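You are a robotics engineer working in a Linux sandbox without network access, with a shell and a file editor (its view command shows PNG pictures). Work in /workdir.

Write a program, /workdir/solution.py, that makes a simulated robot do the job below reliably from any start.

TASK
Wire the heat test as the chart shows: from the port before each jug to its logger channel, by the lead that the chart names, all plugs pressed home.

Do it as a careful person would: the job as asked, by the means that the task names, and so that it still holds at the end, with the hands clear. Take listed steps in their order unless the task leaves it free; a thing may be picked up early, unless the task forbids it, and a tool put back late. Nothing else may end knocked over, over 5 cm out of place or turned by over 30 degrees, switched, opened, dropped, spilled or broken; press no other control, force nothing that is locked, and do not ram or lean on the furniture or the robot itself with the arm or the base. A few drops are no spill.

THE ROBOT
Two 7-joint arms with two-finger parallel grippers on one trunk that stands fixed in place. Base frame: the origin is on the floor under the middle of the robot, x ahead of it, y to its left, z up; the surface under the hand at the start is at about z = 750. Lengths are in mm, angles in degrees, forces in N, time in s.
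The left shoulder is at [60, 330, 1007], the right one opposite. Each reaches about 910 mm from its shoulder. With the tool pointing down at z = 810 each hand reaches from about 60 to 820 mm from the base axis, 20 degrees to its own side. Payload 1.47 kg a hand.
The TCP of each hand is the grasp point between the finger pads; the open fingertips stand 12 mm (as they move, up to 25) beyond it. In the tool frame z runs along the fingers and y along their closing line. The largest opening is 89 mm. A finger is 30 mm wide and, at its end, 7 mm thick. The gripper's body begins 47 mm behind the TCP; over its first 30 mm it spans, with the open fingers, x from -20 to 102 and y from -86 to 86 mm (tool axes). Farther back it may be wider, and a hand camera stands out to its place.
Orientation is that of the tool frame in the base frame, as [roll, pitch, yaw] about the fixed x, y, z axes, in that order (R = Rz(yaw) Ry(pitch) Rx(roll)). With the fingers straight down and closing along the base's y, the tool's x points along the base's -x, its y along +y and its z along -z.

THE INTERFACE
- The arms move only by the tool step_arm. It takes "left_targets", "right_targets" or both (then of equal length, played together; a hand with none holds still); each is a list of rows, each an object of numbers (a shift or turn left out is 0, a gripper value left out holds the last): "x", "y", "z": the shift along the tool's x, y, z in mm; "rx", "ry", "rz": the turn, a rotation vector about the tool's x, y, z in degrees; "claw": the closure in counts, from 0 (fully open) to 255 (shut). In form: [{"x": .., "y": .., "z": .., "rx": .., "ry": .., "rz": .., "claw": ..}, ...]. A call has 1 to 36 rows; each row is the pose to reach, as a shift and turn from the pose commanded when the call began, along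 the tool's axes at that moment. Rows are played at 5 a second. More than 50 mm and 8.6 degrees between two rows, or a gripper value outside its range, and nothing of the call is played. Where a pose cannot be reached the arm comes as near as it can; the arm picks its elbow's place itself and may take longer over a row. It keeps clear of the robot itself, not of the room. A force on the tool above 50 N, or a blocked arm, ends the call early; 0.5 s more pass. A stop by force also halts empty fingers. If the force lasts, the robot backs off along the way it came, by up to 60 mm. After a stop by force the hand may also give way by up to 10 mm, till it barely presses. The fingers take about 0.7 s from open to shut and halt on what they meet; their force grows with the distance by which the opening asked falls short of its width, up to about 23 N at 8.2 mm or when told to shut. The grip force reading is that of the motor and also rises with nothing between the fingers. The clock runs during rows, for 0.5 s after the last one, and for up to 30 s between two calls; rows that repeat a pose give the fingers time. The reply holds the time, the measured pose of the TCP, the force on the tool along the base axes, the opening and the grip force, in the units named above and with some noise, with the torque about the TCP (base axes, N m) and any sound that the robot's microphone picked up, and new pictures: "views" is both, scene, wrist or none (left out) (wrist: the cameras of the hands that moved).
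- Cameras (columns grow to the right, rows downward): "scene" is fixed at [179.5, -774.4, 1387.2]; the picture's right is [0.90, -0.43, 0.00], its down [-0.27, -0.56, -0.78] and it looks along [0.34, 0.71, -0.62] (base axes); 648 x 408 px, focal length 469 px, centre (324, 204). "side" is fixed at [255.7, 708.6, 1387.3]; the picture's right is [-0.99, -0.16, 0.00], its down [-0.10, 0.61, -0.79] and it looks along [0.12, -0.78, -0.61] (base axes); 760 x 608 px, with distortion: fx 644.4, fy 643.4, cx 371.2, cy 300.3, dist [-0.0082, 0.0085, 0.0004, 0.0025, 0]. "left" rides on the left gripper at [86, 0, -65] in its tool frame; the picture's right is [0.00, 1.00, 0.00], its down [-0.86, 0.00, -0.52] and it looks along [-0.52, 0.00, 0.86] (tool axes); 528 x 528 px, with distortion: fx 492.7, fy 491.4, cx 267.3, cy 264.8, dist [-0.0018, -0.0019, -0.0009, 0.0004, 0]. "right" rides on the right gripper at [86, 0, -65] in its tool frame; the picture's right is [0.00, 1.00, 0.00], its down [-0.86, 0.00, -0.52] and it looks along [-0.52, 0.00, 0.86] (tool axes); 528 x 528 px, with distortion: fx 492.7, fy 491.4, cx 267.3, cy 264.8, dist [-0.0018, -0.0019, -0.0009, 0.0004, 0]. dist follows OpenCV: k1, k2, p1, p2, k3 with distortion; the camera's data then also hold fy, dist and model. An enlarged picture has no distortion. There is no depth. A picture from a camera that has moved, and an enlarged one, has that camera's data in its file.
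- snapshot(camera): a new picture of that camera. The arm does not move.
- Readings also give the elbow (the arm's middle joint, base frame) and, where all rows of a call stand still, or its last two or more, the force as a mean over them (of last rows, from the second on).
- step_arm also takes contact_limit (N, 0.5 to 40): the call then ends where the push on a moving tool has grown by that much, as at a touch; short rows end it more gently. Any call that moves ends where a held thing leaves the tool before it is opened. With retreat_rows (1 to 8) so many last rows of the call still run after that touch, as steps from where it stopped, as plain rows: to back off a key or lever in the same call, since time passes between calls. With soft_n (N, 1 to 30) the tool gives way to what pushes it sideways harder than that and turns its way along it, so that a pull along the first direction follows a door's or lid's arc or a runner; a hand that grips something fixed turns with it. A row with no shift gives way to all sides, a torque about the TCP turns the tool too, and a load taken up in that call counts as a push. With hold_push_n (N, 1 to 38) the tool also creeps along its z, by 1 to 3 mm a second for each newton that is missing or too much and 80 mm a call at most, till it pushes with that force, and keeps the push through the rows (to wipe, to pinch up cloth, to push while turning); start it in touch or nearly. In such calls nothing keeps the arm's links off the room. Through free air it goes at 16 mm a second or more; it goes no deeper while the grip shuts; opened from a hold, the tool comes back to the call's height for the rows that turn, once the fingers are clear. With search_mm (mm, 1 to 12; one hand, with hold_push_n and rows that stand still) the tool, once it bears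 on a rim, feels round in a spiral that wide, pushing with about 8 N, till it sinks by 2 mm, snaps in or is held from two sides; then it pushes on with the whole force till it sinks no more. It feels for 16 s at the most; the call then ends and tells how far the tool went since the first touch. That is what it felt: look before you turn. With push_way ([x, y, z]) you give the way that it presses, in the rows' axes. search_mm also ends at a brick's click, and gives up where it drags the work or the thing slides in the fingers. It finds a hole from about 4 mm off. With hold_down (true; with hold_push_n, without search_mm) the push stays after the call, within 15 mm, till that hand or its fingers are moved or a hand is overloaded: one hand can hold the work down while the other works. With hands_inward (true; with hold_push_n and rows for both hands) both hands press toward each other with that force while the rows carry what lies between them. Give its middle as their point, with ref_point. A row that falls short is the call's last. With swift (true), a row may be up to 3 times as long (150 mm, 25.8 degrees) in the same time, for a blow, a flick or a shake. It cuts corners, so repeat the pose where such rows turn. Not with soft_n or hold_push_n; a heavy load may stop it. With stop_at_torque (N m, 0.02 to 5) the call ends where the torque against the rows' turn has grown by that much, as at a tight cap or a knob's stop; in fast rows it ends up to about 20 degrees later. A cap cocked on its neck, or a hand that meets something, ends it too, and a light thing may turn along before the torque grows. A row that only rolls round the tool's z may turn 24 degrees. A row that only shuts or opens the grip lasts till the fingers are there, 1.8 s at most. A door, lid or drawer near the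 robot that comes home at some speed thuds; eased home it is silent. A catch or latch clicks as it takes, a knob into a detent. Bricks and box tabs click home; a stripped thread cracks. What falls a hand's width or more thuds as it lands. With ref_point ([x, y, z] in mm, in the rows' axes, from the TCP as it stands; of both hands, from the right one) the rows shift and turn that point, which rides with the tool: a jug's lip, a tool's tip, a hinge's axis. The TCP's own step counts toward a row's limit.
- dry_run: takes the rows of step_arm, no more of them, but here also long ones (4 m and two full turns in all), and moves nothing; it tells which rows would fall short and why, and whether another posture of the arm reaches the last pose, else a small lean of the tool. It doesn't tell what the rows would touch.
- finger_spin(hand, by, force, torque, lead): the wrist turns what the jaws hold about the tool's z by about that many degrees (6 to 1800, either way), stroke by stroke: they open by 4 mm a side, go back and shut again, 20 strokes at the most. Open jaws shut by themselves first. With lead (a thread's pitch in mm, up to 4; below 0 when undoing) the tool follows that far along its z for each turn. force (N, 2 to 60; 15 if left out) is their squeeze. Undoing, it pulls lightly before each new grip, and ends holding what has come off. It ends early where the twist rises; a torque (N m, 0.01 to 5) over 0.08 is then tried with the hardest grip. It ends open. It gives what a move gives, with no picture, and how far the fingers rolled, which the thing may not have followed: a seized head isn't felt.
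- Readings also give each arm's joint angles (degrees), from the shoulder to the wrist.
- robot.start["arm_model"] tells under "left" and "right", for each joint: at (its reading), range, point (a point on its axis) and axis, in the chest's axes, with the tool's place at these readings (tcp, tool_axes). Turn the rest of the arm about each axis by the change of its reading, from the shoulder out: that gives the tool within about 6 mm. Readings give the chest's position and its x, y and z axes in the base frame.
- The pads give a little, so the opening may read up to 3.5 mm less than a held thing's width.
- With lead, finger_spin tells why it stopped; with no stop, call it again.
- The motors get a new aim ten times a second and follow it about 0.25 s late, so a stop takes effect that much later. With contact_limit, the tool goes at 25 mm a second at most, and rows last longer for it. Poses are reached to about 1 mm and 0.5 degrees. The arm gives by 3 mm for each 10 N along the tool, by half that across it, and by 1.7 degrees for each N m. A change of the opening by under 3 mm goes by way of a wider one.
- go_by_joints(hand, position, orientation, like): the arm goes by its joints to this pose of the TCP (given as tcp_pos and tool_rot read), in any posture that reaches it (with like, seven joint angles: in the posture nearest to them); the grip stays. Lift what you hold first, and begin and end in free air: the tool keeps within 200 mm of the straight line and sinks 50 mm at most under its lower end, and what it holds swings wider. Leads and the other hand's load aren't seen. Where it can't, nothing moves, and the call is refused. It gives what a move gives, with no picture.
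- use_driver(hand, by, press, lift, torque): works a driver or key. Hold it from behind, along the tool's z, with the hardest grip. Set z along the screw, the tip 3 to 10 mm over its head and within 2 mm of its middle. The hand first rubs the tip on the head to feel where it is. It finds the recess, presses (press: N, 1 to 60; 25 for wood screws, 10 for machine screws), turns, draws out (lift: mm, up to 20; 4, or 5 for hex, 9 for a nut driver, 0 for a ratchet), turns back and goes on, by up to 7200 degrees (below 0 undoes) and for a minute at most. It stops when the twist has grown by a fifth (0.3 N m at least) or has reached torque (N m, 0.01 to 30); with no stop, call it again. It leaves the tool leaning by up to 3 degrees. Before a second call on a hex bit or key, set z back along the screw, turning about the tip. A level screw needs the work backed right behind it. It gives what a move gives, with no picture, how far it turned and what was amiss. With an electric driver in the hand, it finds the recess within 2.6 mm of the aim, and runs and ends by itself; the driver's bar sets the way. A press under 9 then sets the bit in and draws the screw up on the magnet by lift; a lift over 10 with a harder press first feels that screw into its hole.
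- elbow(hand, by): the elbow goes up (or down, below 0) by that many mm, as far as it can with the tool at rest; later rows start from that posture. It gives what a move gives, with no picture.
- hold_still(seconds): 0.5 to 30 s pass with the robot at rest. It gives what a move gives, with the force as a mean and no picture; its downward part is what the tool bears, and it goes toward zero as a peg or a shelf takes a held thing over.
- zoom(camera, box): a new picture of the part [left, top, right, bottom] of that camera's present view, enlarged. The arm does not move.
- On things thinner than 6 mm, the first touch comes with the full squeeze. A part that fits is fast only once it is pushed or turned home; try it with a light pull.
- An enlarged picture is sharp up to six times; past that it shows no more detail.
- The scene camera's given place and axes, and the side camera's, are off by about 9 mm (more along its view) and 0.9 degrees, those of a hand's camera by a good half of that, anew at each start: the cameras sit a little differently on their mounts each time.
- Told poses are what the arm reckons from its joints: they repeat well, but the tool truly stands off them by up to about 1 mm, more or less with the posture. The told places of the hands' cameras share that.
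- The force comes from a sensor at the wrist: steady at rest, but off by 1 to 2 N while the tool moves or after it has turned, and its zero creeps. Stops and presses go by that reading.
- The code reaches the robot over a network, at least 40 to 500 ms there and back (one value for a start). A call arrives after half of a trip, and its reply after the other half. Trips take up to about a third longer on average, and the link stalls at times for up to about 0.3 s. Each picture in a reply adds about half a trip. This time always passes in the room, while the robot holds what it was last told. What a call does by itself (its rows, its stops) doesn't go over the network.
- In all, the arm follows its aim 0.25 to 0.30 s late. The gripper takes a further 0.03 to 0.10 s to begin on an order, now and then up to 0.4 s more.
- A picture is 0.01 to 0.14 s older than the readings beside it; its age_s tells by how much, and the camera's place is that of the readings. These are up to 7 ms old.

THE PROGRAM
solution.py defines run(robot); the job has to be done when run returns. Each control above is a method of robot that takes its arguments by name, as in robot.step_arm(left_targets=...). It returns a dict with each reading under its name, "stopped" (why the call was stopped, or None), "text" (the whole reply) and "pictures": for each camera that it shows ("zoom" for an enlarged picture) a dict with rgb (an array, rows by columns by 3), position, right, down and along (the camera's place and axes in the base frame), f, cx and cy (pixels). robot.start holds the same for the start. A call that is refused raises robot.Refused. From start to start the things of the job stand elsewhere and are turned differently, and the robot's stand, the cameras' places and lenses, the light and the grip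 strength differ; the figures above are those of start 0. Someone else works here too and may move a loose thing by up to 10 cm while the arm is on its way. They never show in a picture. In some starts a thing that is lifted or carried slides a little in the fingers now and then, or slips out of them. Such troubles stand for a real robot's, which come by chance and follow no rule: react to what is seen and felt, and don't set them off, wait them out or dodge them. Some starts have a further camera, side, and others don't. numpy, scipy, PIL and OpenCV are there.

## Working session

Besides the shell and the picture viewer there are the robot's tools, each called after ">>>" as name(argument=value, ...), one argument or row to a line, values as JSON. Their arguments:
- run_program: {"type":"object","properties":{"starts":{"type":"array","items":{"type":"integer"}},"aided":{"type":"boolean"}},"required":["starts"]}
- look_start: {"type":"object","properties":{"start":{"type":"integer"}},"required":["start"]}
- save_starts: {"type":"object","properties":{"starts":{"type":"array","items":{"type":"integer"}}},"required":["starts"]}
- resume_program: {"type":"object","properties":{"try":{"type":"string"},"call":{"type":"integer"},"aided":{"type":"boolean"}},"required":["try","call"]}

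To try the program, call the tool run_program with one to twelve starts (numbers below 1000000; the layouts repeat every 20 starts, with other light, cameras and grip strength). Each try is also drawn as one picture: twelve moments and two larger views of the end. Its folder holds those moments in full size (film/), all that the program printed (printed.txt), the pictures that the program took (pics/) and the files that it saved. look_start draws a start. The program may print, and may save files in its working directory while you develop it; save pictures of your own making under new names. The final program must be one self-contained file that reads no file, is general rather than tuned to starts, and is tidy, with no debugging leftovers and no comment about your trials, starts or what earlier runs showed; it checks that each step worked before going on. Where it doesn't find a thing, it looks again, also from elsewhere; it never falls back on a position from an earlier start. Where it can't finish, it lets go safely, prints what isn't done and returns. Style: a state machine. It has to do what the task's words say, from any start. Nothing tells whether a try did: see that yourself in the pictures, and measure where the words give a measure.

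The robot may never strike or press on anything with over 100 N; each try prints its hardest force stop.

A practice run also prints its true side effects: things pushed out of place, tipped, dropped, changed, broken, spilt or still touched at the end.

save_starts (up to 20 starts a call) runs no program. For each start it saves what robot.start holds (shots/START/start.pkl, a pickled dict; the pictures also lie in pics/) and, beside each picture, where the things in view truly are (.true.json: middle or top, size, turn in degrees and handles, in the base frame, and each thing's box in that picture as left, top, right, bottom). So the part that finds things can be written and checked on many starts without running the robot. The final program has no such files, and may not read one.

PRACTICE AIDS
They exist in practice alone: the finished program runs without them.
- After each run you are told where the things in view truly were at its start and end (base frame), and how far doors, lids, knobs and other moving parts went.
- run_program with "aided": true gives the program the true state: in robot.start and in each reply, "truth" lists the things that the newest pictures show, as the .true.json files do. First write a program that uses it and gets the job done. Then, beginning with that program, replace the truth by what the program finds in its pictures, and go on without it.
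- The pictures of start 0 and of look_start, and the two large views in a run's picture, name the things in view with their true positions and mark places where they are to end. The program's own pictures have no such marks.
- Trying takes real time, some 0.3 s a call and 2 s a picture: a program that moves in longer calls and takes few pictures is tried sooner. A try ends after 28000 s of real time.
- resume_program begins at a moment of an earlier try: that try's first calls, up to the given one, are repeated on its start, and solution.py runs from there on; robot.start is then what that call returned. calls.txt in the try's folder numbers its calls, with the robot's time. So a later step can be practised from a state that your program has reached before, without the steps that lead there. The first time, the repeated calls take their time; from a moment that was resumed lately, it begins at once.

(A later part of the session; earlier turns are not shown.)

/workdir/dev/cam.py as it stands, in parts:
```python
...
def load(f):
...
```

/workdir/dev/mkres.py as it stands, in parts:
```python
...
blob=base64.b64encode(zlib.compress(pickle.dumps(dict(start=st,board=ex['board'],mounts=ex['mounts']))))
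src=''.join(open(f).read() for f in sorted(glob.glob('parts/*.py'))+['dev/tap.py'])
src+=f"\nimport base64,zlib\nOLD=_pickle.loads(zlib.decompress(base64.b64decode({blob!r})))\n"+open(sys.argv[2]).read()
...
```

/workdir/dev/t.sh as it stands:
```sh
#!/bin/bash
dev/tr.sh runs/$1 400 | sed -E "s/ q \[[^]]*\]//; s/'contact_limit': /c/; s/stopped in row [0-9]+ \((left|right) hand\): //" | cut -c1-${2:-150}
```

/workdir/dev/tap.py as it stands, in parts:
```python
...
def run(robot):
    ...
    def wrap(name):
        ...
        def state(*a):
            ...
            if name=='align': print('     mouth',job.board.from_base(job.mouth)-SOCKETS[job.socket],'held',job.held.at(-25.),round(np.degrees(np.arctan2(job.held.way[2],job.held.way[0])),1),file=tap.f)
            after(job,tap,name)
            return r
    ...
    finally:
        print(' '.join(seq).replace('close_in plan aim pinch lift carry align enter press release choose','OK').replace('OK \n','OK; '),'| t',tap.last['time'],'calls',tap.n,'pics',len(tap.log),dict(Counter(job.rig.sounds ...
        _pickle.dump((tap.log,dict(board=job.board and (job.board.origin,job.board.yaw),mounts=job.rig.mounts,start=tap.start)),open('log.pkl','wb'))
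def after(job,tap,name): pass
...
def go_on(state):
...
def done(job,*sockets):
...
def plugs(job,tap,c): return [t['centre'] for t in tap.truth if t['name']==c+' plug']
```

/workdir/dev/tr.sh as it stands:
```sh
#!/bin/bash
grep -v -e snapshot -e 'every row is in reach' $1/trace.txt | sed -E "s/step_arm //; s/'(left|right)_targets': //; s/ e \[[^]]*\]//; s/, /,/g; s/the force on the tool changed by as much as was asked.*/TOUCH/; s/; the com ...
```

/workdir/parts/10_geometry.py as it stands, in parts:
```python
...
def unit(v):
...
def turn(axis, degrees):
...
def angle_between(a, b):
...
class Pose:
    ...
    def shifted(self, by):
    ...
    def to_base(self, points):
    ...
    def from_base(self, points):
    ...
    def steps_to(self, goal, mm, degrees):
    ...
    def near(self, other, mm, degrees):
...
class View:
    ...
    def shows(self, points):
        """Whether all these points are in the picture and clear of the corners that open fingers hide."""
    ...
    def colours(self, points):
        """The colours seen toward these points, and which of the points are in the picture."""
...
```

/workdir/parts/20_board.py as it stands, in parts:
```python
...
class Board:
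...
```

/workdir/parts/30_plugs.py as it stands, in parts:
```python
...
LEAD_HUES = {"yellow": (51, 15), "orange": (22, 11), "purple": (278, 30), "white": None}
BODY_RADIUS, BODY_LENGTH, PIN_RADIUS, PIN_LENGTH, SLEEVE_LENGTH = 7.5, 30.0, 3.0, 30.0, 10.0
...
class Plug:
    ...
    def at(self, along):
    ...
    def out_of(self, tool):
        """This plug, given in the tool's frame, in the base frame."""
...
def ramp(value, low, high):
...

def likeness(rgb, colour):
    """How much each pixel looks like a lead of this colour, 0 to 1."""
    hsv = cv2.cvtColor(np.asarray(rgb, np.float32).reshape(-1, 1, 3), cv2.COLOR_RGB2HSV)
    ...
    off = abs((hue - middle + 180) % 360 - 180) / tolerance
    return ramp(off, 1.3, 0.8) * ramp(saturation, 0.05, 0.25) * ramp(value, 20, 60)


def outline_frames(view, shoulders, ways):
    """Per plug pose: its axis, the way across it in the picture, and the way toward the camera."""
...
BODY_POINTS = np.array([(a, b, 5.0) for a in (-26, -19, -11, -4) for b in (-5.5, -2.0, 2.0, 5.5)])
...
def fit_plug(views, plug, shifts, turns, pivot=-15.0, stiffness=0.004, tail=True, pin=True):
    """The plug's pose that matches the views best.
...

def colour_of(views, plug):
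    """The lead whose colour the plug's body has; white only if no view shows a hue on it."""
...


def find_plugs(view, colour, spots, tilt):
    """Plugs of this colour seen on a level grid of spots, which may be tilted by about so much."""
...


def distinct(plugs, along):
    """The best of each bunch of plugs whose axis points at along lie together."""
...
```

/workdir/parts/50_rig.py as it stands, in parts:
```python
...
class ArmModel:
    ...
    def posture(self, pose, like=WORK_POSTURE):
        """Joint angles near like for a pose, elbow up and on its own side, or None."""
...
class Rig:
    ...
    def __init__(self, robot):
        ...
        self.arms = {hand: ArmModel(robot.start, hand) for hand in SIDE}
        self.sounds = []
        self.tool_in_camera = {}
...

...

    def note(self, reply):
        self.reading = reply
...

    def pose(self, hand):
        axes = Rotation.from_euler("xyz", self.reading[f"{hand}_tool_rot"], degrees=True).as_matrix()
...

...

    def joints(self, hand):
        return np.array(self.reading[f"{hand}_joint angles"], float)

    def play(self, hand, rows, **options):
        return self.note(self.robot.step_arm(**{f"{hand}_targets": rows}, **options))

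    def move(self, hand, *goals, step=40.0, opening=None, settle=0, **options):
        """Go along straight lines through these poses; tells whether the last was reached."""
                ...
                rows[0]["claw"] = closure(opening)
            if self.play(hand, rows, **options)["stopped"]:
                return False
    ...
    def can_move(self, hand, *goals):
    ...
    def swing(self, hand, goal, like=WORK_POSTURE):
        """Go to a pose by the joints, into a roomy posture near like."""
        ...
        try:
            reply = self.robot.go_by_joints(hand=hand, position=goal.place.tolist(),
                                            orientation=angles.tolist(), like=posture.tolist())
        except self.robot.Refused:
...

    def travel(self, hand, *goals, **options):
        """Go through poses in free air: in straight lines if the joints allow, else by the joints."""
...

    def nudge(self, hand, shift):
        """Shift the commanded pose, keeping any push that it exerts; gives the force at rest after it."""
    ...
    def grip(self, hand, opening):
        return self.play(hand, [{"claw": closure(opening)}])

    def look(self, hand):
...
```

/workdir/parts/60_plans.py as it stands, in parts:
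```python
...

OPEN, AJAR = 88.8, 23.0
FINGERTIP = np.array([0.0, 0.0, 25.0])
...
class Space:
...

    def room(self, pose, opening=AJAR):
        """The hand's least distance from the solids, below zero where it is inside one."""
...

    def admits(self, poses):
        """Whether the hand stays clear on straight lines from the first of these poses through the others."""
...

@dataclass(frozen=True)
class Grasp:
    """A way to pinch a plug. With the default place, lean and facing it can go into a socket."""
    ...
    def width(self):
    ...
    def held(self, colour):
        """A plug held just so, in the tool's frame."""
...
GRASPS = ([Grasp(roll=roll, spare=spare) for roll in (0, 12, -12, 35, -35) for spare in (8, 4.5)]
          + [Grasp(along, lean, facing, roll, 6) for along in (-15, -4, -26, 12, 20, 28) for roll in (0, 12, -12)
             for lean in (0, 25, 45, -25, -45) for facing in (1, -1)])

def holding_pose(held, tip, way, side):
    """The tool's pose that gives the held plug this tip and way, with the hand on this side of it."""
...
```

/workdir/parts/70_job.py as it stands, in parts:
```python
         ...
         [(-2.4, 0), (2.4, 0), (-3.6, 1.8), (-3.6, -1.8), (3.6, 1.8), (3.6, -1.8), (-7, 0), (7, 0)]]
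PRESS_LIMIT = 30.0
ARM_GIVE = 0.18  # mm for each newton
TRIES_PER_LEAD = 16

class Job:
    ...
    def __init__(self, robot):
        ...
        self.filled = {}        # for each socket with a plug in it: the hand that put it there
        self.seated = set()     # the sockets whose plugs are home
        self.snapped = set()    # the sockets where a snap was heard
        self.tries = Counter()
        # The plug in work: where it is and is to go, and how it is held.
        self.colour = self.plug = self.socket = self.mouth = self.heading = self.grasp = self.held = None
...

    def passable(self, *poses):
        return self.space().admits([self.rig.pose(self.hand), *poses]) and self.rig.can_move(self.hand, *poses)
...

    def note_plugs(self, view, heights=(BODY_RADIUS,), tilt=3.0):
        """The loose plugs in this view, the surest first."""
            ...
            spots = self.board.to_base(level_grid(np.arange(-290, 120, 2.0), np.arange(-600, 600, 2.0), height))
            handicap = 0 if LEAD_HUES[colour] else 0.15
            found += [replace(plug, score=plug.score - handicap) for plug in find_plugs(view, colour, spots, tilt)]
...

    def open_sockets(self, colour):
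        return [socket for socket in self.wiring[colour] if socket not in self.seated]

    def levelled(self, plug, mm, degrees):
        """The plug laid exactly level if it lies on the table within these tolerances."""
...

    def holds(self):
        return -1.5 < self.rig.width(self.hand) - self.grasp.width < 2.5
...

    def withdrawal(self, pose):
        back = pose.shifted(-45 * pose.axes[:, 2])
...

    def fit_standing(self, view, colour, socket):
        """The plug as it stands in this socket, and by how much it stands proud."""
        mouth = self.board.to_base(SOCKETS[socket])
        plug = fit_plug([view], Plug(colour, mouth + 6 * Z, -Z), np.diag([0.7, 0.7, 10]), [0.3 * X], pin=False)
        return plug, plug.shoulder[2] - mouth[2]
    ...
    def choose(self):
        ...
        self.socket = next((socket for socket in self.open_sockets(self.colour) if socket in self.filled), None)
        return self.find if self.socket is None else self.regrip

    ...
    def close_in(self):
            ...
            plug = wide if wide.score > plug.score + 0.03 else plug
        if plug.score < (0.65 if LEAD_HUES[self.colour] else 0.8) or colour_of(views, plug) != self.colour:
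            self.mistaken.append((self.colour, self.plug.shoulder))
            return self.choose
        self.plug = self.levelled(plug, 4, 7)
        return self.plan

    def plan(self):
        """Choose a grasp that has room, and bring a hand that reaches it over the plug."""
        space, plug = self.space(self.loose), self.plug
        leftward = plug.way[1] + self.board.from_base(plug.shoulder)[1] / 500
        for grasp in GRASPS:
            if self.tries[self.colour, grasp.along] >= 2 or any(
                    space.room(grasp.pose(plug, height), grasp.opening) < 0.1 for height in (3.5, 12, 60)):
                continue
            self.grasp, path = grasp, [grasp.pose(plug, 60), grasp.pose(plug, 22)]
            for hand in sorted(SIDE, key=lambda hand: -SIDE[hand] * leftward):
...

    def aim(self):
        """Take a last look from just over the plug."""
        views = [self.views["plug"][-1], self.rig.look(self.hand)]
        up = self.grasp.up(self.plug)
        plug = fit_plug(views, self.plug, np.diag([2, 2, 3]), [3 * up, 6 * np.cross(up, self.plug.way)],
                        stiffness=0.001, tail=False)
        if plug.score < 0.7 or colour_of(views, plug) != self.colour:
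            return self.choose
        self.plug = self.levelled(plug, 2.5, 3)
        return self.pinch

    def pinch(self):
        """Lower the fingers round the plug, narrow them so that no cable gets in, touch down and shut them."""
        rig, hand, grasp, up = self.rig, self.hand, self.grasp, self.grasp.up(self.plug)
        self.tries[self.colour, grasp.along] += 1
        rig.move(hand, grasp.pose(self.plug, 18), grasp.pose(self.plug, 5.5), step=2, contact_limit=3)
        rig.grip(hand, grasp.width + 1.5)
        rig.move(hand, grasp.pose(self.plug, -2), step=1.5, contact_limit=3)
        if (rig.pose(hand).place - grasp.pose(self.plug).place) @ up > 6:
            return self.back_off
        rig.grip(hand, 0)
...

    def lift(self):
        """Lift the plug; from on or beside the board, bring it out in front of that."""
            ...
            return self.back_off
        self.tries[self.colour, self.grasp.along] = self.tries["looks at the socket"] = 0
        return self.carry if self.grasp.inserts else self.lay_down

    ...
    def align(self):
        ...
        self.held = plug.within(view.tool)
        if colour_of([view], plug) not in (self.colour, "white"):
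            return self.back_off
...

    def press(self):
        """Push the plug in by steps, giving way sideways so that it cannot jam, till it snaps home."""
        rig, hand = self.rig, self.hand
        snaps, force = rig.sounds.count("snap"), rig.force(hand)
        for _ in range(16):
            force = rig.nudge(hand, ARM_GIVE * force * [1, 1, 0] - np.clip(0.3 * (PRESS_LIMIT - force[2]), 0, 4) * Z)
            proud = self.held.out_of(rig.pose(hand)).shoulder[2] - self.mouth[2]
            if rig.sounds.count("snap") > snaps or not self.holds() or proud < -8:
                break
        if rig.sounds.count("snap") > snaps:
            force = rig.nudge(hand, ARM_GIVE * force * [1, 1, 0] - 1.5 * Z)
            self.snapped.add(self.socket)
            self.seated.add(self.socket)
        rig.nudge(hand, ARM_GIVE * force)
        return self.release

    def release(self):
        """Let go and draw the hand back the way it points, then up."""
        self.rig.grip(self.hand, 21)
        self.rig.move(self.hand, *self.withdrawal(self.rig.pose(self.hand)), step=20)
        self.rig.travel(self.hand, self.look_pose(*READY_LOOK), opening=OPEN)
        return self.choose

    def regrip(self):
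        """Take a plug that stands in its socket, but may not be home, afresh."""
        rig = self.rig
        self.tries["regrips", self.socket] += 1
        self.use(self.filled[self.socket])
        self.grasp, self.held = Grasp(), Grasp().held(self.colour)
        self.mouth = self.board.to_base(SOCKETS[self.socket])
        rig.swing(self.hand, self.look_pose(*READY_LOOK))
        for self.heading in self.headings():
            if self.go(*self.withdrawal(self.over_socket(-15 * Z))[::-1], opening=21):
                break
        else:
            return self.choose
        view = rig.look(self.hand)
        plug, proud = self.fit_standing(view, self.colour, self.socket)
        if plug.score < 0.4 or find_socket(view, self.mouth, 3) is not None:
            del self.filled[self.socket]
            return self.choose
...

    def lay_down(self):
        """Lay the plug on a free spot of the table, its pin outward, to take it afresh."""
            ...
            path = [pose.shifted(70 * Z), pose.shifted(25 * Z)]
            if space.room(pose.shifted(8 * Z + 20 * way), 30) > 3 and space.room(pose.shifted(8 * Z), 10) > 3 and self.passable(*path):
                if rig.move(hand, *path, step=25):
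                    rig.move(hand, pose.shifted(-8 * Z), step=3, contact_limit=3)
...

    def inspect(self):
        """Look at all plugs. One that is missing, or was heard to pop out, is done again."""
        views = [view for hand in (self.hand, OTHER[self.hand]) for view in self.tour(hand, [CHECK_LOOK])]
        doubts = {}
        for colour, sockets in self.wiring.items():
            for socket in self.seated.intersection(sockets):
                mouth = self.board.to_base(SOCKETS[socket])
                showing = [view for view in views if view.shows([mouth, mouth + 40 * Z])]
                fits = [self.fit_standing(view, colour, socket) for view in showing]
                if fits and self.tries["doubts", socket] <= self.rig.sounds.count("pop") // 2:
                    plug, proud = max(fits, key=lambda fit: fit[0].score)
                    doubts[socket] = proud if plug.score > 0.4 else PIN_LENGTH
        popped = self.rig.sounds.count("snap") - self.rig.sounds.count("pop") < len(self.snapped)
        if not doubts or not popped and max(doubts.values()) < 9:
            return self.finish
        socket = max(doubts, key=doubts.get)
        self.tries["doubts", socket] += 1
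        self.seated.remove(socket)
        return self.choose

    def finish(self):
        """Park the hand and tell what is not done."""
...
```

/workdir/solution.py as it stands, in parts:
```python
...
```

```bash
cd /workdir; python - <<'E'
def edit(p,*pairs):
    s=open(p).read()
    for a,b in pairs:
        if isinstance(a,tuple):
            i=s.index(a[0]); j=s.index(a[1],i); s=s[:i]+b+s[j:]
        else:
            assert s.count(a)==1,(s.count(a),a); s=s.replace(a,b)
    open(p,'w').write(s)
open('dev/ed.py','w').write('''def edit(p,*pairs):
    s=open(p).read()
    for a,b in pairs:
        if isinstance(a,tuple):
            i=s.index(a[0]); j=s.index(a[1],i); s=s[:i]+b+s[j:]
        else:
            assert s.count(a)==1,(s.count(a),a); s=s.replace(a,b)
    open(p,'w').write(s)
''')
edit('parts/30_plugs.py',
('''def likeness(rgb, colour):
    """How much each pixel looks like a lead of this colour, 0 to 1."""''','''def likeness(rgb, colour, palest=0.05):
    """How much each pixel looks like a lead of this colour, 0 to 1. A hue counts from saturation palest on."""'''),
('ramp(saturation, 0.05, 0.25)','ramp(saturation, palest, palest + 0.2)'),
(('def colour_of','def find_plugs'),'''def colour_of(view, plug):
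    """The lead whose colour the plug's body has in a near view; white if it has no strong hue."""
    frame = outline_frames(view, plug.shoulder[None], plug.way[None])[0]
    body, _ = view.colours(plug.shoulder + BODY_POINTS @ frame)
    return max(LEAD_HUES, key=lambda colour: likeness(body, colour, 0.22).mean() if LEAD_HUES[colour] else 0.4)


'''))
edit('parts/50_rig.py',
(('    def note(self, reply):','    def pose(self, hand):'),'''    def act(self, control, **arguments):
        """Call one of the robot's controls that move; tells whether it ran to its end."""
        try:
            self.reading = control(**arguments)
        except self.robot.Refused:
            return False
        for line in self.reading["text"].splitlines():
            if line.startswith("heard:"):
                self.sounds.update(word.strip() for word in line[6:].split(","))
        return not self.reading["stopped"]

'''),
('self.sounds = []','self.sounds = Counter()'),
(('    def joints(self, hand):','    def move('),'''    def play(self, hand, rows, **options):
        return self.act(self.robot.step_arm, **{f"{hand}_targets": rows}, **options)

'''),
('if self.play(hand, rows, **options)["stopped"]:','if not self.play(hand, rows, **options):'),
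(('''        try:
            reply = self.robot.go_by_joints''','    def travel'),'''        return self.act(self.robot.go_by_joints, hand=hand, position=goal.place.tolist(),
                        orientation=angles.tolist(), like=posture.tolist()) and self.pose(hand).near(goal, 6, 3)

'''),
(('    def travel','    def nudge'),'''    def travel(self, hand, goal, **options):
        """Go to a pose through free air: in a straight line if the joints allow, else by the joints."""
        return (self.can_move(hand, goal) or self.swing(hand, goal)) and self.move(hand, goal, **options)

'''),
('        return self.play(hand, [{"claw"','        self.play(hand, [{"claw"'))
edit('parts/60_plans.py',
('OPEN, AJAR = 88.8, 23.0','OPEN, AJAR, SNUG = 88.8, 23.0, 19.0'),
('def room(self, pose, opening=AJAR)','def room(self, pose, opening)'),
(('    def admits','@dataclass(frozen'),'''    def admits(self, poses, opening):
        """Whether the hand stays clear on straight lines from the first of these poses through the others."""
        return all(self.room(pose, opening) > 0
                   for here, goal in itertools.pairwise(poses) for pose in here.steps_to(goal, 20, 6))


'''),
(('          + [Grasp(along','def holding_pose'),'''          + [Grasp(along, lean, facing, roll, spare) for roll, spare in ((0, 6), (0, 3), (12, 5), (-12, 5))
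             for along, lean, facing in itertools.product((-15, 17, 27, -25), (0, 25, 45, -25, -45), (1, -1))])


'''))
edit('parts/70_job.py',
('PRESS_LIMIT = 30.0\n','''# Places of the open hand at a standing plug, as (ahead, up) from where it would grip one that is home.
# The strokes comb the fingertips past the plug's foot, forth or back.
STAND_OFF, CLEAR_OFF = (-32, 40), (-32, 150)
COMB_STROKES = [[(-4, 10), (-4, -4), (30, -4), (30, 8), (0, 8)], [(0, 12), (32, 12), (32, -4), (-8, -4), (-8, 4)]]
FLUSH = 2.0
PRESS_LIMIT = 27.0
'''),
('TRIES_PER_LEAD = 16','TRIES_PER_LEAD = 20'),
('''        self.seated = set()     # the sockets whose plugs are home
        self.snapped = set()    # the sockets where a snap was heard
        self.tries = Counter()
''','''        self.pressed = set()    # those whose plugs were heard or felt to go home
        self.seated = set()     # those whose plugs were then seen to sit flush
        self.tries = Counter()
        self.pinches = Counter()  # since a plug was last lifted, by lead and place on the plug
'''),
(('    def passable','    def note_plugs'),'''    def passable(self, *poses, opening=AJAR):
        return (self.space().admits([self.rig.pose(self.hand), *poses], opening)
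                and self.rig.can_move(self.hand, *poses))

    def go(self, *poses, opening):
        return self.passable(*poses, opening=opening) and self.rig.move(self.hand, *poses, opening=opening, settle=1)

'''),
(('            handicap = 0 if','    def open_sockets'),'''            found += find_plugs(view, colour, spots, tilt)
        standing = self.board.to_base(SOCKETS[list(self.filled)] + 15 * Z) - view.place
        found = [plug for plug in distinct(found, -15.0) if plug.score > (0.67 if LEAD_HUES[plug.colour] else 0.82)
                 and (np.linalg.norm(np.cross(standing, unit(plug.at(-15.0) - view.place)), axis=1) > 12).all()]
        self.loose = ([plug for plug in self.loose if not view.shows(plug.at([-46, 30]))]
                      + [plug for plug in found if plug.score > 0.87])
        return found

'''),
(('    def levelled','    def holds'),'''    def levelled(self, plug):
        """The plug laid exactly on the table, or None if it doesn't lie about so."""
        middle, way = self.board.from_base(plug.at(-15.0)), unit(plug.way * [1, 1, 0])
        if middle[2] > BODY_RADIUS + 5 or angle_between(way, plug.way) > 8:
            return None
        return replace(plug, shoulder=self.board.to_base([*middle[:2], BODY_RADIUS]) + 15 * way, way=way)

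'''),
(('    def withdrawal','    def fit_standing'),'''    def at_plug(self, *places):
        """The tool's poses at these places (ahead, up) from its grip on a plug that is home."""
        return [self.over_socket(turn(Z, self.heading) @ [ahead, 0, up - PIN_LENGTH]) for ahead, up in places]

'''),
('Plug(colour, mouth + 6 * Z, -Z), np.diag([0.7, 0.7, 10])','Plug(colour, mouth + 3 * Z, -Z), np.diag([0.7, 0.7, 10])'),
('colour_of(views, plug) != self.colour:\n            self.mistaken','colour_of(views[-1], plug) != self.colour:\n            self.mistaken'),
('self.plug = self.levelled(plug, 4, 7)','self.plug = self.levelled(plug) or plug'),
(('    def plan','            self.grasp, path ='),'''    def plan(self):
        """Choose a grasp with room to pinch the plug, or at least to drag it, and bring a hand over it."""
        space, plug = self.space(self.loose), self.plug
        leftward = plug.way[1] + self.board.from_base(plug.shoulder)[1] / 500
        for lowest, grasp in itertools.product((3.5, 11), GRASPS):
            if self.pinches[self.colour, grasp.along] >= 2 or any(
                    space.room(grasp.pose(plug, height), grasp.opening) < 0.1 for height in (lowest, 15, 60)):
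                continue
'''),
('''        for grasp in GRASPS:
            self.tries[self.colour, grasp.along] = 0
''','''        self.pinches.clear()
'''),
(('    def aim','    def pinch'),'''    def aim(self):
        """Take a last look from just over the plug."""
        view, up, lying = self.rig.look(self.hand), self.grasp.up(self.plug), self.levelled(self.plug)
        views, rise = ([view], 0.5) if lying else ([self.views["plug"][-1], view], 3)
        plug = fit_plug(views, self.plug, np.diag([2.5, 2.5, rise]), [3 * up, 2 * rise * np.cross(up, self.plug.way)],
                        stiffness=0.001, tail=False)
        if plug.score < 0.7 or colour_of(view, plug) != self.colour:
            return self.choose
        self.plug = self.levelled(plug) or plug
        return self.pinch

'''),
('        self.tries[self.colour, grasp.along] += 1\n','        self.pinches[self.colour, grasp.along] += 1\n'),
('''@ up > 6:
            return self.back_off''','''@ up > 6:
            return self.drag'''),
('    def lift(self):','''    def drag(self):
        """The fingers came down on something beside the plug: push it aside between them."""
        pose = self.rig.pose(self.hand).shifted(1.0 * Z)
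        across = unit(pose.axes[:, 1] * [1, 1, 0])
        middle = self.board.to_base([PLUG_LOOKS[0][0][0], 0, 0])
        across *= np.sign(across @ ((middle - self.plug.shoulder) * [1, 0.1, 0]))
        self.rig.move(self.hand, pose, pose.shifted(30 * across), step=4, contact_limit=8)
        return self.back_off

    def lift(self):'''),
('        self.tries[self.colour, self.grasp.along] = self.tries["looks at the socket"] = 0\n','        self.pinches.clear()\n        self.tries["looks at the socket"] = 0\n'),
('colour_of([view], plug)','colour_of(view, plug)'),
(('    def press(self):','    def lay_down'),'''    def press(self):
        """Push the plug in by steps, giving way sideways so that it cannot jam, till it snaps home."""
        rig, hand = self.rig, self.hand
        snaps, force = rig.sounds["snap"], rig.force(hand)
        for _ in range(16):
            force = rig.nudge(hand, ARM_GIVE * force * [1, 1, 0] - np.clip(0.3 * (PRESS_LIMIT - force[2]), 0, 4) * Z)
            proud = self.held.out_of(rig.pose(hand)).shoulder[2] - self.mouth[2]
            if rig.sounds["snap"] > snaps or not self.holds() or proud < -8:
                break
        if rig.sounds["snap"] > snaps:
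            force = rig.nudge(hand, ARM_GIVE * force * [1, 1, 0] - 1.5 * Z)
            self.pressed.add(self.socket)
        elif self.tries["regrips", self.socket] and force[2] > 0.7 * PRESS_LIMIT:
            self.pressed.add(self.socket)
        rig.nudge(hand, ARM_GIVE * force)
        return self.release

    def release(self):
        """Let go and draw the hand back the way it points."""
        self.rig.grip(self.hand, SNUG + 2)
        self.rig.move(self.hand, *self.at_plug(STAND_OFF), step=20, settle=1)
        return self.verify

    def verify(self):
        """See whether the plug sits flush on its socket."""
        self.plug, proud = self.fit_standing(self.rig.look(self.hand), self.colour, self.socket)
        if self.socket in self.pressed and self.plug.score > 0.4 and proud < FLUSH:
            self.seated.add(self.socket)
            return self.withdraw
        self.tries[self.colour] += 1
        return self.regrip if self.socket in self.filled and self.tries[self.colour] < TRIES_PER_LEAD else self.withdraw

    def withdraw(self):
        """Take the hand up and away from the board."""
        self.rig.move(self.hand, *self.at_plug(CLEAR_OFF), step=20)
        self.rig.travel(self.hand, self.look_pose(*READY_LOOK), opening=OPEN)
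        return self.choose

    def revisit(self):
        """Go back to a plug that stands in its socket, but may not be home."""
        self.use(self.filled[self.socket])
        self.held, self.mouth = Grasp().held(self.colour), self.board.to_base(SOCKETS[self.socket])
        self.rig.swing(self.hand, self.look_pose(*READY_LOOK))
        for self.heading in self.headings():
            if self.go(*self.at_plug(CLEAR_OFF, STAND_OFF), opening=SNUG):
                return self.verify
        return self.choose

    def regrip(self):
        """Take the standing plug afresh. If it is as proud as a cable is thick, comb that out from under it."""
        rig, hand, count = self.rig, self.hand, self.tries["regrips", self.socket]
        self.tries["regrips", self.socket] += 1
        self.grasp, self.held = Grasp(), Grasp().held(self.colour)
        self.mouth = np.r_[self.plug.shoulder[:2], self.board.to_base(SOCKETS[self.socket])[2]]
        proud = max(self.plug.shoulder[2] - self.mouth[2], 0) if self.plug.score > 0.4 else 10
        headings = np.roll(sorted(self.headings(), key=lambda heading: abs(heading - self.board.yaw)), count // 2 * -3)
        strokes = [COMB_STROKES[count % 2], []] if FLUSH < proud < 7 else [[]]
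        for stroke, self.heading in itertools.product(strokes, headings):
            path = self.at_plug(STAND_OFF, *stroke, (0, proud))
            if self.passable(*path, opening=SNUG - 1):
                if rig.move(hand, *path, step=3, opening=SNUG, contact_limit=12):
                    rig.grip(hand, 0)
                break
        if rig.width(hand) < PIN_RADIUS:
            del self.filled[self.socket]
            self.pressed.discard(self.socket)
        return self.press if self.holds() else self.release

'''),
('''            if space.room(pose.shifted(8 * Z + 20 * way), 30) > 3 and space.room(pose.shifted(8 * Z), 10) > 3 and self.passable(*path):
''','''            room = min(space.room(pose.shifted(8 * Z + 20 * way), 30), space.room(pose.shifted(8 * Z), 10))
            if room > 3 and self.passable(*path):
'''),
(('    def inspect','    def finish'),'''    def inspect(self):
        """Look at all plugs. Go back to any that isn't seen in its place, and to all if one was heard to pop."""
        self.tries["inspect"] += 1
        views = [view for hand in (self.hand, OTHER[self.hand]) for view in self.tour(hand, [CHECK_LOOK])]
        popped = self.rig.sounds.pop("pop", 0)
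        doubts = set()
        for colour, sockets in self.wiring.items():
            for socket in self.seated.intersection(sockets):
                mouth = self.board.to_base(SOCKETS[socket])
                fits = [self.fit_standing(view, colour, socket) for view in views if view.shows([mouth, mouth + 40 * Z])]
                seen = any(plug.score > 0.4 and proud < 9 for plug, proud in fits)
                if popped or not seen and self.tries["inspect"] == 1:
                    doubts.add(socket)
        self.seated -= doubts
        self.pressed -= doubts
        return self.choose if doubts else self.finish

'''))
E
cat > dev/x_comb.py <<'E'
def main(job,tap):
    done(job,9,3,8,0,6,1,7); job.seated.remove(7); job.hand='left'; go_on(job.choose)
E
python dev/mkres.py 011_start11 dev/x_comb.py; python -c "import solution"; awk 'length>120{print FILENAME": "FNR}' parts/*.py; python - <<'E'
exec(open('/workdir/dev/lib.py').read())
class R: start=pickle.load(open('shots/0/start.pkl','rb'))
j=Job(R); j.board=Board(np.array([500.,0,750]),0); j.held=Grasp().held('white'); j.colour='white'
for k in (0,1,3,4,6,7,8,9): j.filled[k]='left' if k in(0,3,6,7) else 'right'
for j.socket in j.filled:
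    j.hand=j.filled[j.socket]; j.mouth=j.board.to_base(SOCKETS[j.socket]); o=[]
    for j.heading in j.headings(): o.append('%d:%s'%(j.heading,''.join('xv'[j.space().admits(j.at_plug(STAND_OFF,*s,(0,4)),18)] for s in COMB_STROKES+[[]])))
    print(j.socket,*o)
E
```

```text
parts/70_job.py: 464
0 -32:xxv -42:xxv -24:xxv -15:xxv -52:xxv -5:vvv 10:vvv
1 32:xxv 42:xxv 24:xxv 15:xxv 52:xxv 5:vvv -10:vvv 65:xxv
3 -32:xxv -42:xxv -24:xxv -15:xxv -52:xxv -5:vvv 10:vvv -65:xxv
4 32:xxv 42:xxv 24:xxv 15:xxv 52:xxv 5:vvv -10:vvv 65:xxv
6 -32:vvv -42:vvv -24:vvv -15:vvv -52:vvv -5:vvv 10:vvv -65:vvv
7 -32:vvv -42:vvv -24:vvv -15:vvv -52:vvv -5:vvv 10:vvv -65:vvv
8 32:vvv 42:vvv 24:vvv 15:vvv 52:vvv 5:vvv -10:vvv 65:vvv
9 32:vvv 42:vvv 24:vvv 15:vvv 52:vvv 5:vvv -10:vvv 65:vvv
```

```bash
cd /workdir; python - <<'E'
exec(open('dev/ed.py').read())
edit('parts/70_job.py',('return self.find if self.socket is None else self.regrip','return self.find if self.socket is None else self.revisit'),
('''                fits = [self.fit_standing(view, colour, socket) for view in views if view.shows([mouth, mouth + 40 * Z])]
''','''                fits = [self.fit_standing(view, colour, socket) for view in views
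                        if view.shows([mouth, mouth + 40 * Z])]
'''))
edit('dev/tap.py',('press release choose','press release verify withdraw choose'),
("            after(job,tap,name)","            if name=='verify': prouds.append('%.1f/%.2f'%(job.plug.shoulder[2]-job.board.to_base(SOCKETS[job.socket])[2],job.plug.score))\n            after(job,tap,name)"),
("    seq=[]\n","    seq=[]; prouds=[]\n"),("dict(Counter(job.rig.sounds)))","dict(job.rig.sounds),*prouds)"))
E
python dev/mkres.py 011_start11 dev/x_comb.py; python -c "import solution"
```

```text
(no output)
```

>>> resume_program(
  try="011_start11",
  call=293,
  aided=true,
)

```text
start 11: the program ran to its end; ended at 651 s after 103 calls; force stops 0; side effects: none; picture: runs/014_start11/film.png
truly, at the start (base frame, mm): yellow lead middle [430.0, 53.0, 753.0]; yellow plug middle [440.0, 337.0, 757.0], turned 179.0 degrees; yellow plug middle [427.0, -232.0, 757.0], turned 7.0 degrees; white lead middle [413.0, -54.0, 753.0]; white plug middle [427.0, 228.0, 757.0], turned 0.0 degrees; white plug middle [387.0, -336.0, 757.0], turned 175.0 degrees; orange lead middle [468.0, -37.0, 753.0]; orange plug middle [470.0, 248.0, 757.0], turned 0.0 degrees; orange plug middle [461.0, -322.0, 757.0], turned 179.0 degrees; purple lead middle [524.0, -9.0, 753.0]; purple plug middle [527.0, 276.0, 757.0], turned -1.0 degrees; purple plug middle [516.0, -294.0, 757.0], turned 178.0 degrees
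truly, at the end (base frame, mm): yellow lead middle [613.0, 133.0, 827.0]; yellow plug middle [589.0, 255.0, 793.0], turned -41.0 degrees; yellow plug middle [617.0, 25.0, 809.0], turned -157.0 degrees; white lead middle [606.0, 38.0, 863.0]; white plug middle [589.0, 145.0, 793.0], turned -145.0 degrees; white plug middle [617.0, -65.0, 809.0], turned -12.0 degrees; orange lead middle [575.0, -48.0, 812.0]; orange plug middle [617.0, 55.0, 809.0], turned -5.0 degrees; orange plug middle [589.0, -185.0, 793.0], turned -156.0 degrees; purple lead middle [613.0, -150.0, 827.0]; purple plug middle [617.0, -35.0, 809.0], turned -7.0 degrees; purple plug middle [589.0, -295.0, 793.0], turned -155.0 degrees; brass guide bush middle [690.0, 660.0, 763.0], turned -90.0 degrees; grey spacer middle [670.0, 790.0, 772.0], turned -90.0 degrees
choose revisit verify regrip press release verify withdraw choose 
white close_in plan aim pinch lift lay_down choose 
white OK inspect finish | t 650.9 calls 102 pics 12 {'snap': 1} 2.7/0.87 0.0/1.03 0.8/1.04
```

```bash
cd /workdir; cat > dev/x_comb.py <<'E'
def main(job,tap):
    done(job,9,3,8,0,7,4); job.seated.remove(0); job.hand='left'; go_on(job.choose)
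E
python dev/mkres.py 010_start1 dev/x_comb.py
```

```text
(no output)
```

>>> resume_program(
  try="010_start1",
  call=258,
  aided=true,
)

```text
start 1: the program ran to its end; ended at 524 s after 111 calls; force stops 0; side effects: none; picture: runs/015_start1/film.png
truly, at the start (base frame, mm): yellow lead middle [405.0, 148.0, 753.0]; yellow plug middle [407.0, 432.0, 757.0], turned 178.0 degrees; yellow plug middle [416.0, -136.0, 758.0], turned -5.0 degrees; white lead middle [438.0, -6.0, 754.0]; white plug middle [515.0, 263.0, 757.0], turned 157.0 degrees; white plug middle [429.0, -286.0, 757.0], turned 1.0 degrees; orange lead middle [489.0, 116.0, 753.0]; orange plug middle [497.0, 401.0, 757.0], turned -2.0 degrees; orange plug middle [476.0, -169.0, 757.0], turned 177.0 degrees; purple lead middle [523.0, -11.0, 753.0]; purple plug middle [533.0, 274.0, 757.0], turned 177.0 degrees; purple plug middle [513.0, -295.0, 757.0], turned -2.0 degrees
truly, at the end (base frame, mm): yellow lead middle [591.0, 168.0, 823.0]; yellow plug middle [589.0, 305.0, 793.0], turned -23.0 degrees; yellow plug middle [617.0, 75.0, 809.0], turned 169.0 degrees; white lead middle [551.0, 70.0, 798.0]; white plug middle [589.0, 195.0, 793.0], turned -59.0 degrees; white plug middle [617.0, -15.0, 809.0], turned -156.0 degrees; orange lead middle [606.0, 52.0, 834.0]; orange plug middle [617.0, 105.0, 809.0], turned -95.0 degrees; orange plug middle [589.0, -135.0, 793.0], turned -101.0 degrees; purple lead middle [612.0, -101.0, 824.0]; purple plug middle [617.0, 15.0, 809.0], turned -23.0 degrees; purple plug middle [589.0, -245.0, 793.0], turned -136.0 degrees
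choose revisit verify regrip release verify regrip press release verify withdraw choose 
yellow OK; yellow OK inspect finish | t 524.0 calls 110 pics 15 {'snap': 3} 3.5/1.14 3.7/1.11 -0.2/1.10 0.6/1.18 -0.2/0.98
```

```bash
cd /workdir; dev/t.sh 015_start1 | sed -n 1,32p | grep -v fit; cat parts/*.py dev/tap.py > solution.py
```

```text
== choose None left None 
== revisit orange left 0 
1 go_by_joints left {} t 369.2 [408.1,154.5,1167.7] [179.7,-1.1,140.2] F [0.0,-0.1,-0.7] w 88.8 
3 left {11} t 372.8 [572.2,131.6,876.2] [-179.6,44.8,148.5] F [-0.8,0.2,0.0] w 18.5 
== verify orange left 0 
== regrip orange left 0 
6 left {22,c12} t 378.6 [593.5,106.5,847.8] [-180.0,45.0,175.1] F [0.2,0.0,0.0] w 18.5 
7 left {22,c12} t 381.9 [607.3,105.4,833.6] [180.0,44.8,175.2] F [-2.7,0.2,3.3] w 18.5 ["TOUCH
== release orange left 0 
8 left {1} t 383.6 [607.0,105.4,833.9] [-179.9,44.8,175.2] F [-0.3,0.1,0.2] w 23.5 
9 left {5} t 385.4 [566.5,110.2,877.1] [179.8,45.3,175.3] F [0.5,0.4,-0.2] w 21.2 
== verify orange left 0 
== regrip orange left 0 
12 left {22,c12} t 391.2 [614.2,103.7,849.4] [-179.5,45.0,175.1] F [-0.2,0.0,-0.1] w 19.1 
13 left {22,c12} t 396.2 [598.4,106.8,834.3] [179.6,45.3,175.1] F [1.5,0.0,2.1] w 18.1 
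14 left {9,c12} t 398.6 [598.0,107.0,839.9] [179.9,44.6,175.4] F [-0.1,0.1,0.2] w 18.5 
15 left {1} t 399.6 [598.2,107.0,839.9] [179.9,44.6,175.3] F [0.1,0.0,0.4] w 14.7 
== press orange left 0 
16 left {4} t 400.9 [598.2,107.0,839.8] [180.0,44.9,175.5] F [-2.2,0.2,7.8] w 14.7 
17 left {4} t 402.3 [598.1,106.9,837.4] [-179.8,45.1,175.6] F [-1.6,-0.2,8.9] w 14.7 ['heard: snap']
18 left {4} t 403.7 [598.0,106.8,836.1] [-179.9,45.2,175.6] F [-1.2,0.3,10.2] w 14.7 
19 left {4} t 405.1 [598.1,106.8,836.2] [180.0,45.2,175.5] F [0.0,-0.1,6.4] w 14.7 
== release orange left 0 
20 left {1} t 406.5 [598.0,106.8,836.1] [179.9,45.2,175.5] F [0.0,-0.3,-0.2] w 20.4 
21 left {4} t 407.9 [565.3,110.2,873.8] [-179.7,44.5,175.3] F [0.0,-0.2,0.0] w 20.4 
== verify orange left 0 
== withdraw orange left 0 
23 left {6} t 409.9 [566.0,108.6,987.0] [180.0,44.9,175.0] F [0.3,0.1,-0.2] w 20.4 
24 dry_run left {4} left hand would fall short: row 3,4 (row 3: joint 3,5 at its end (1 is at the shoulder); short by 49.0 mm and 12.0 degrees; anothe
```

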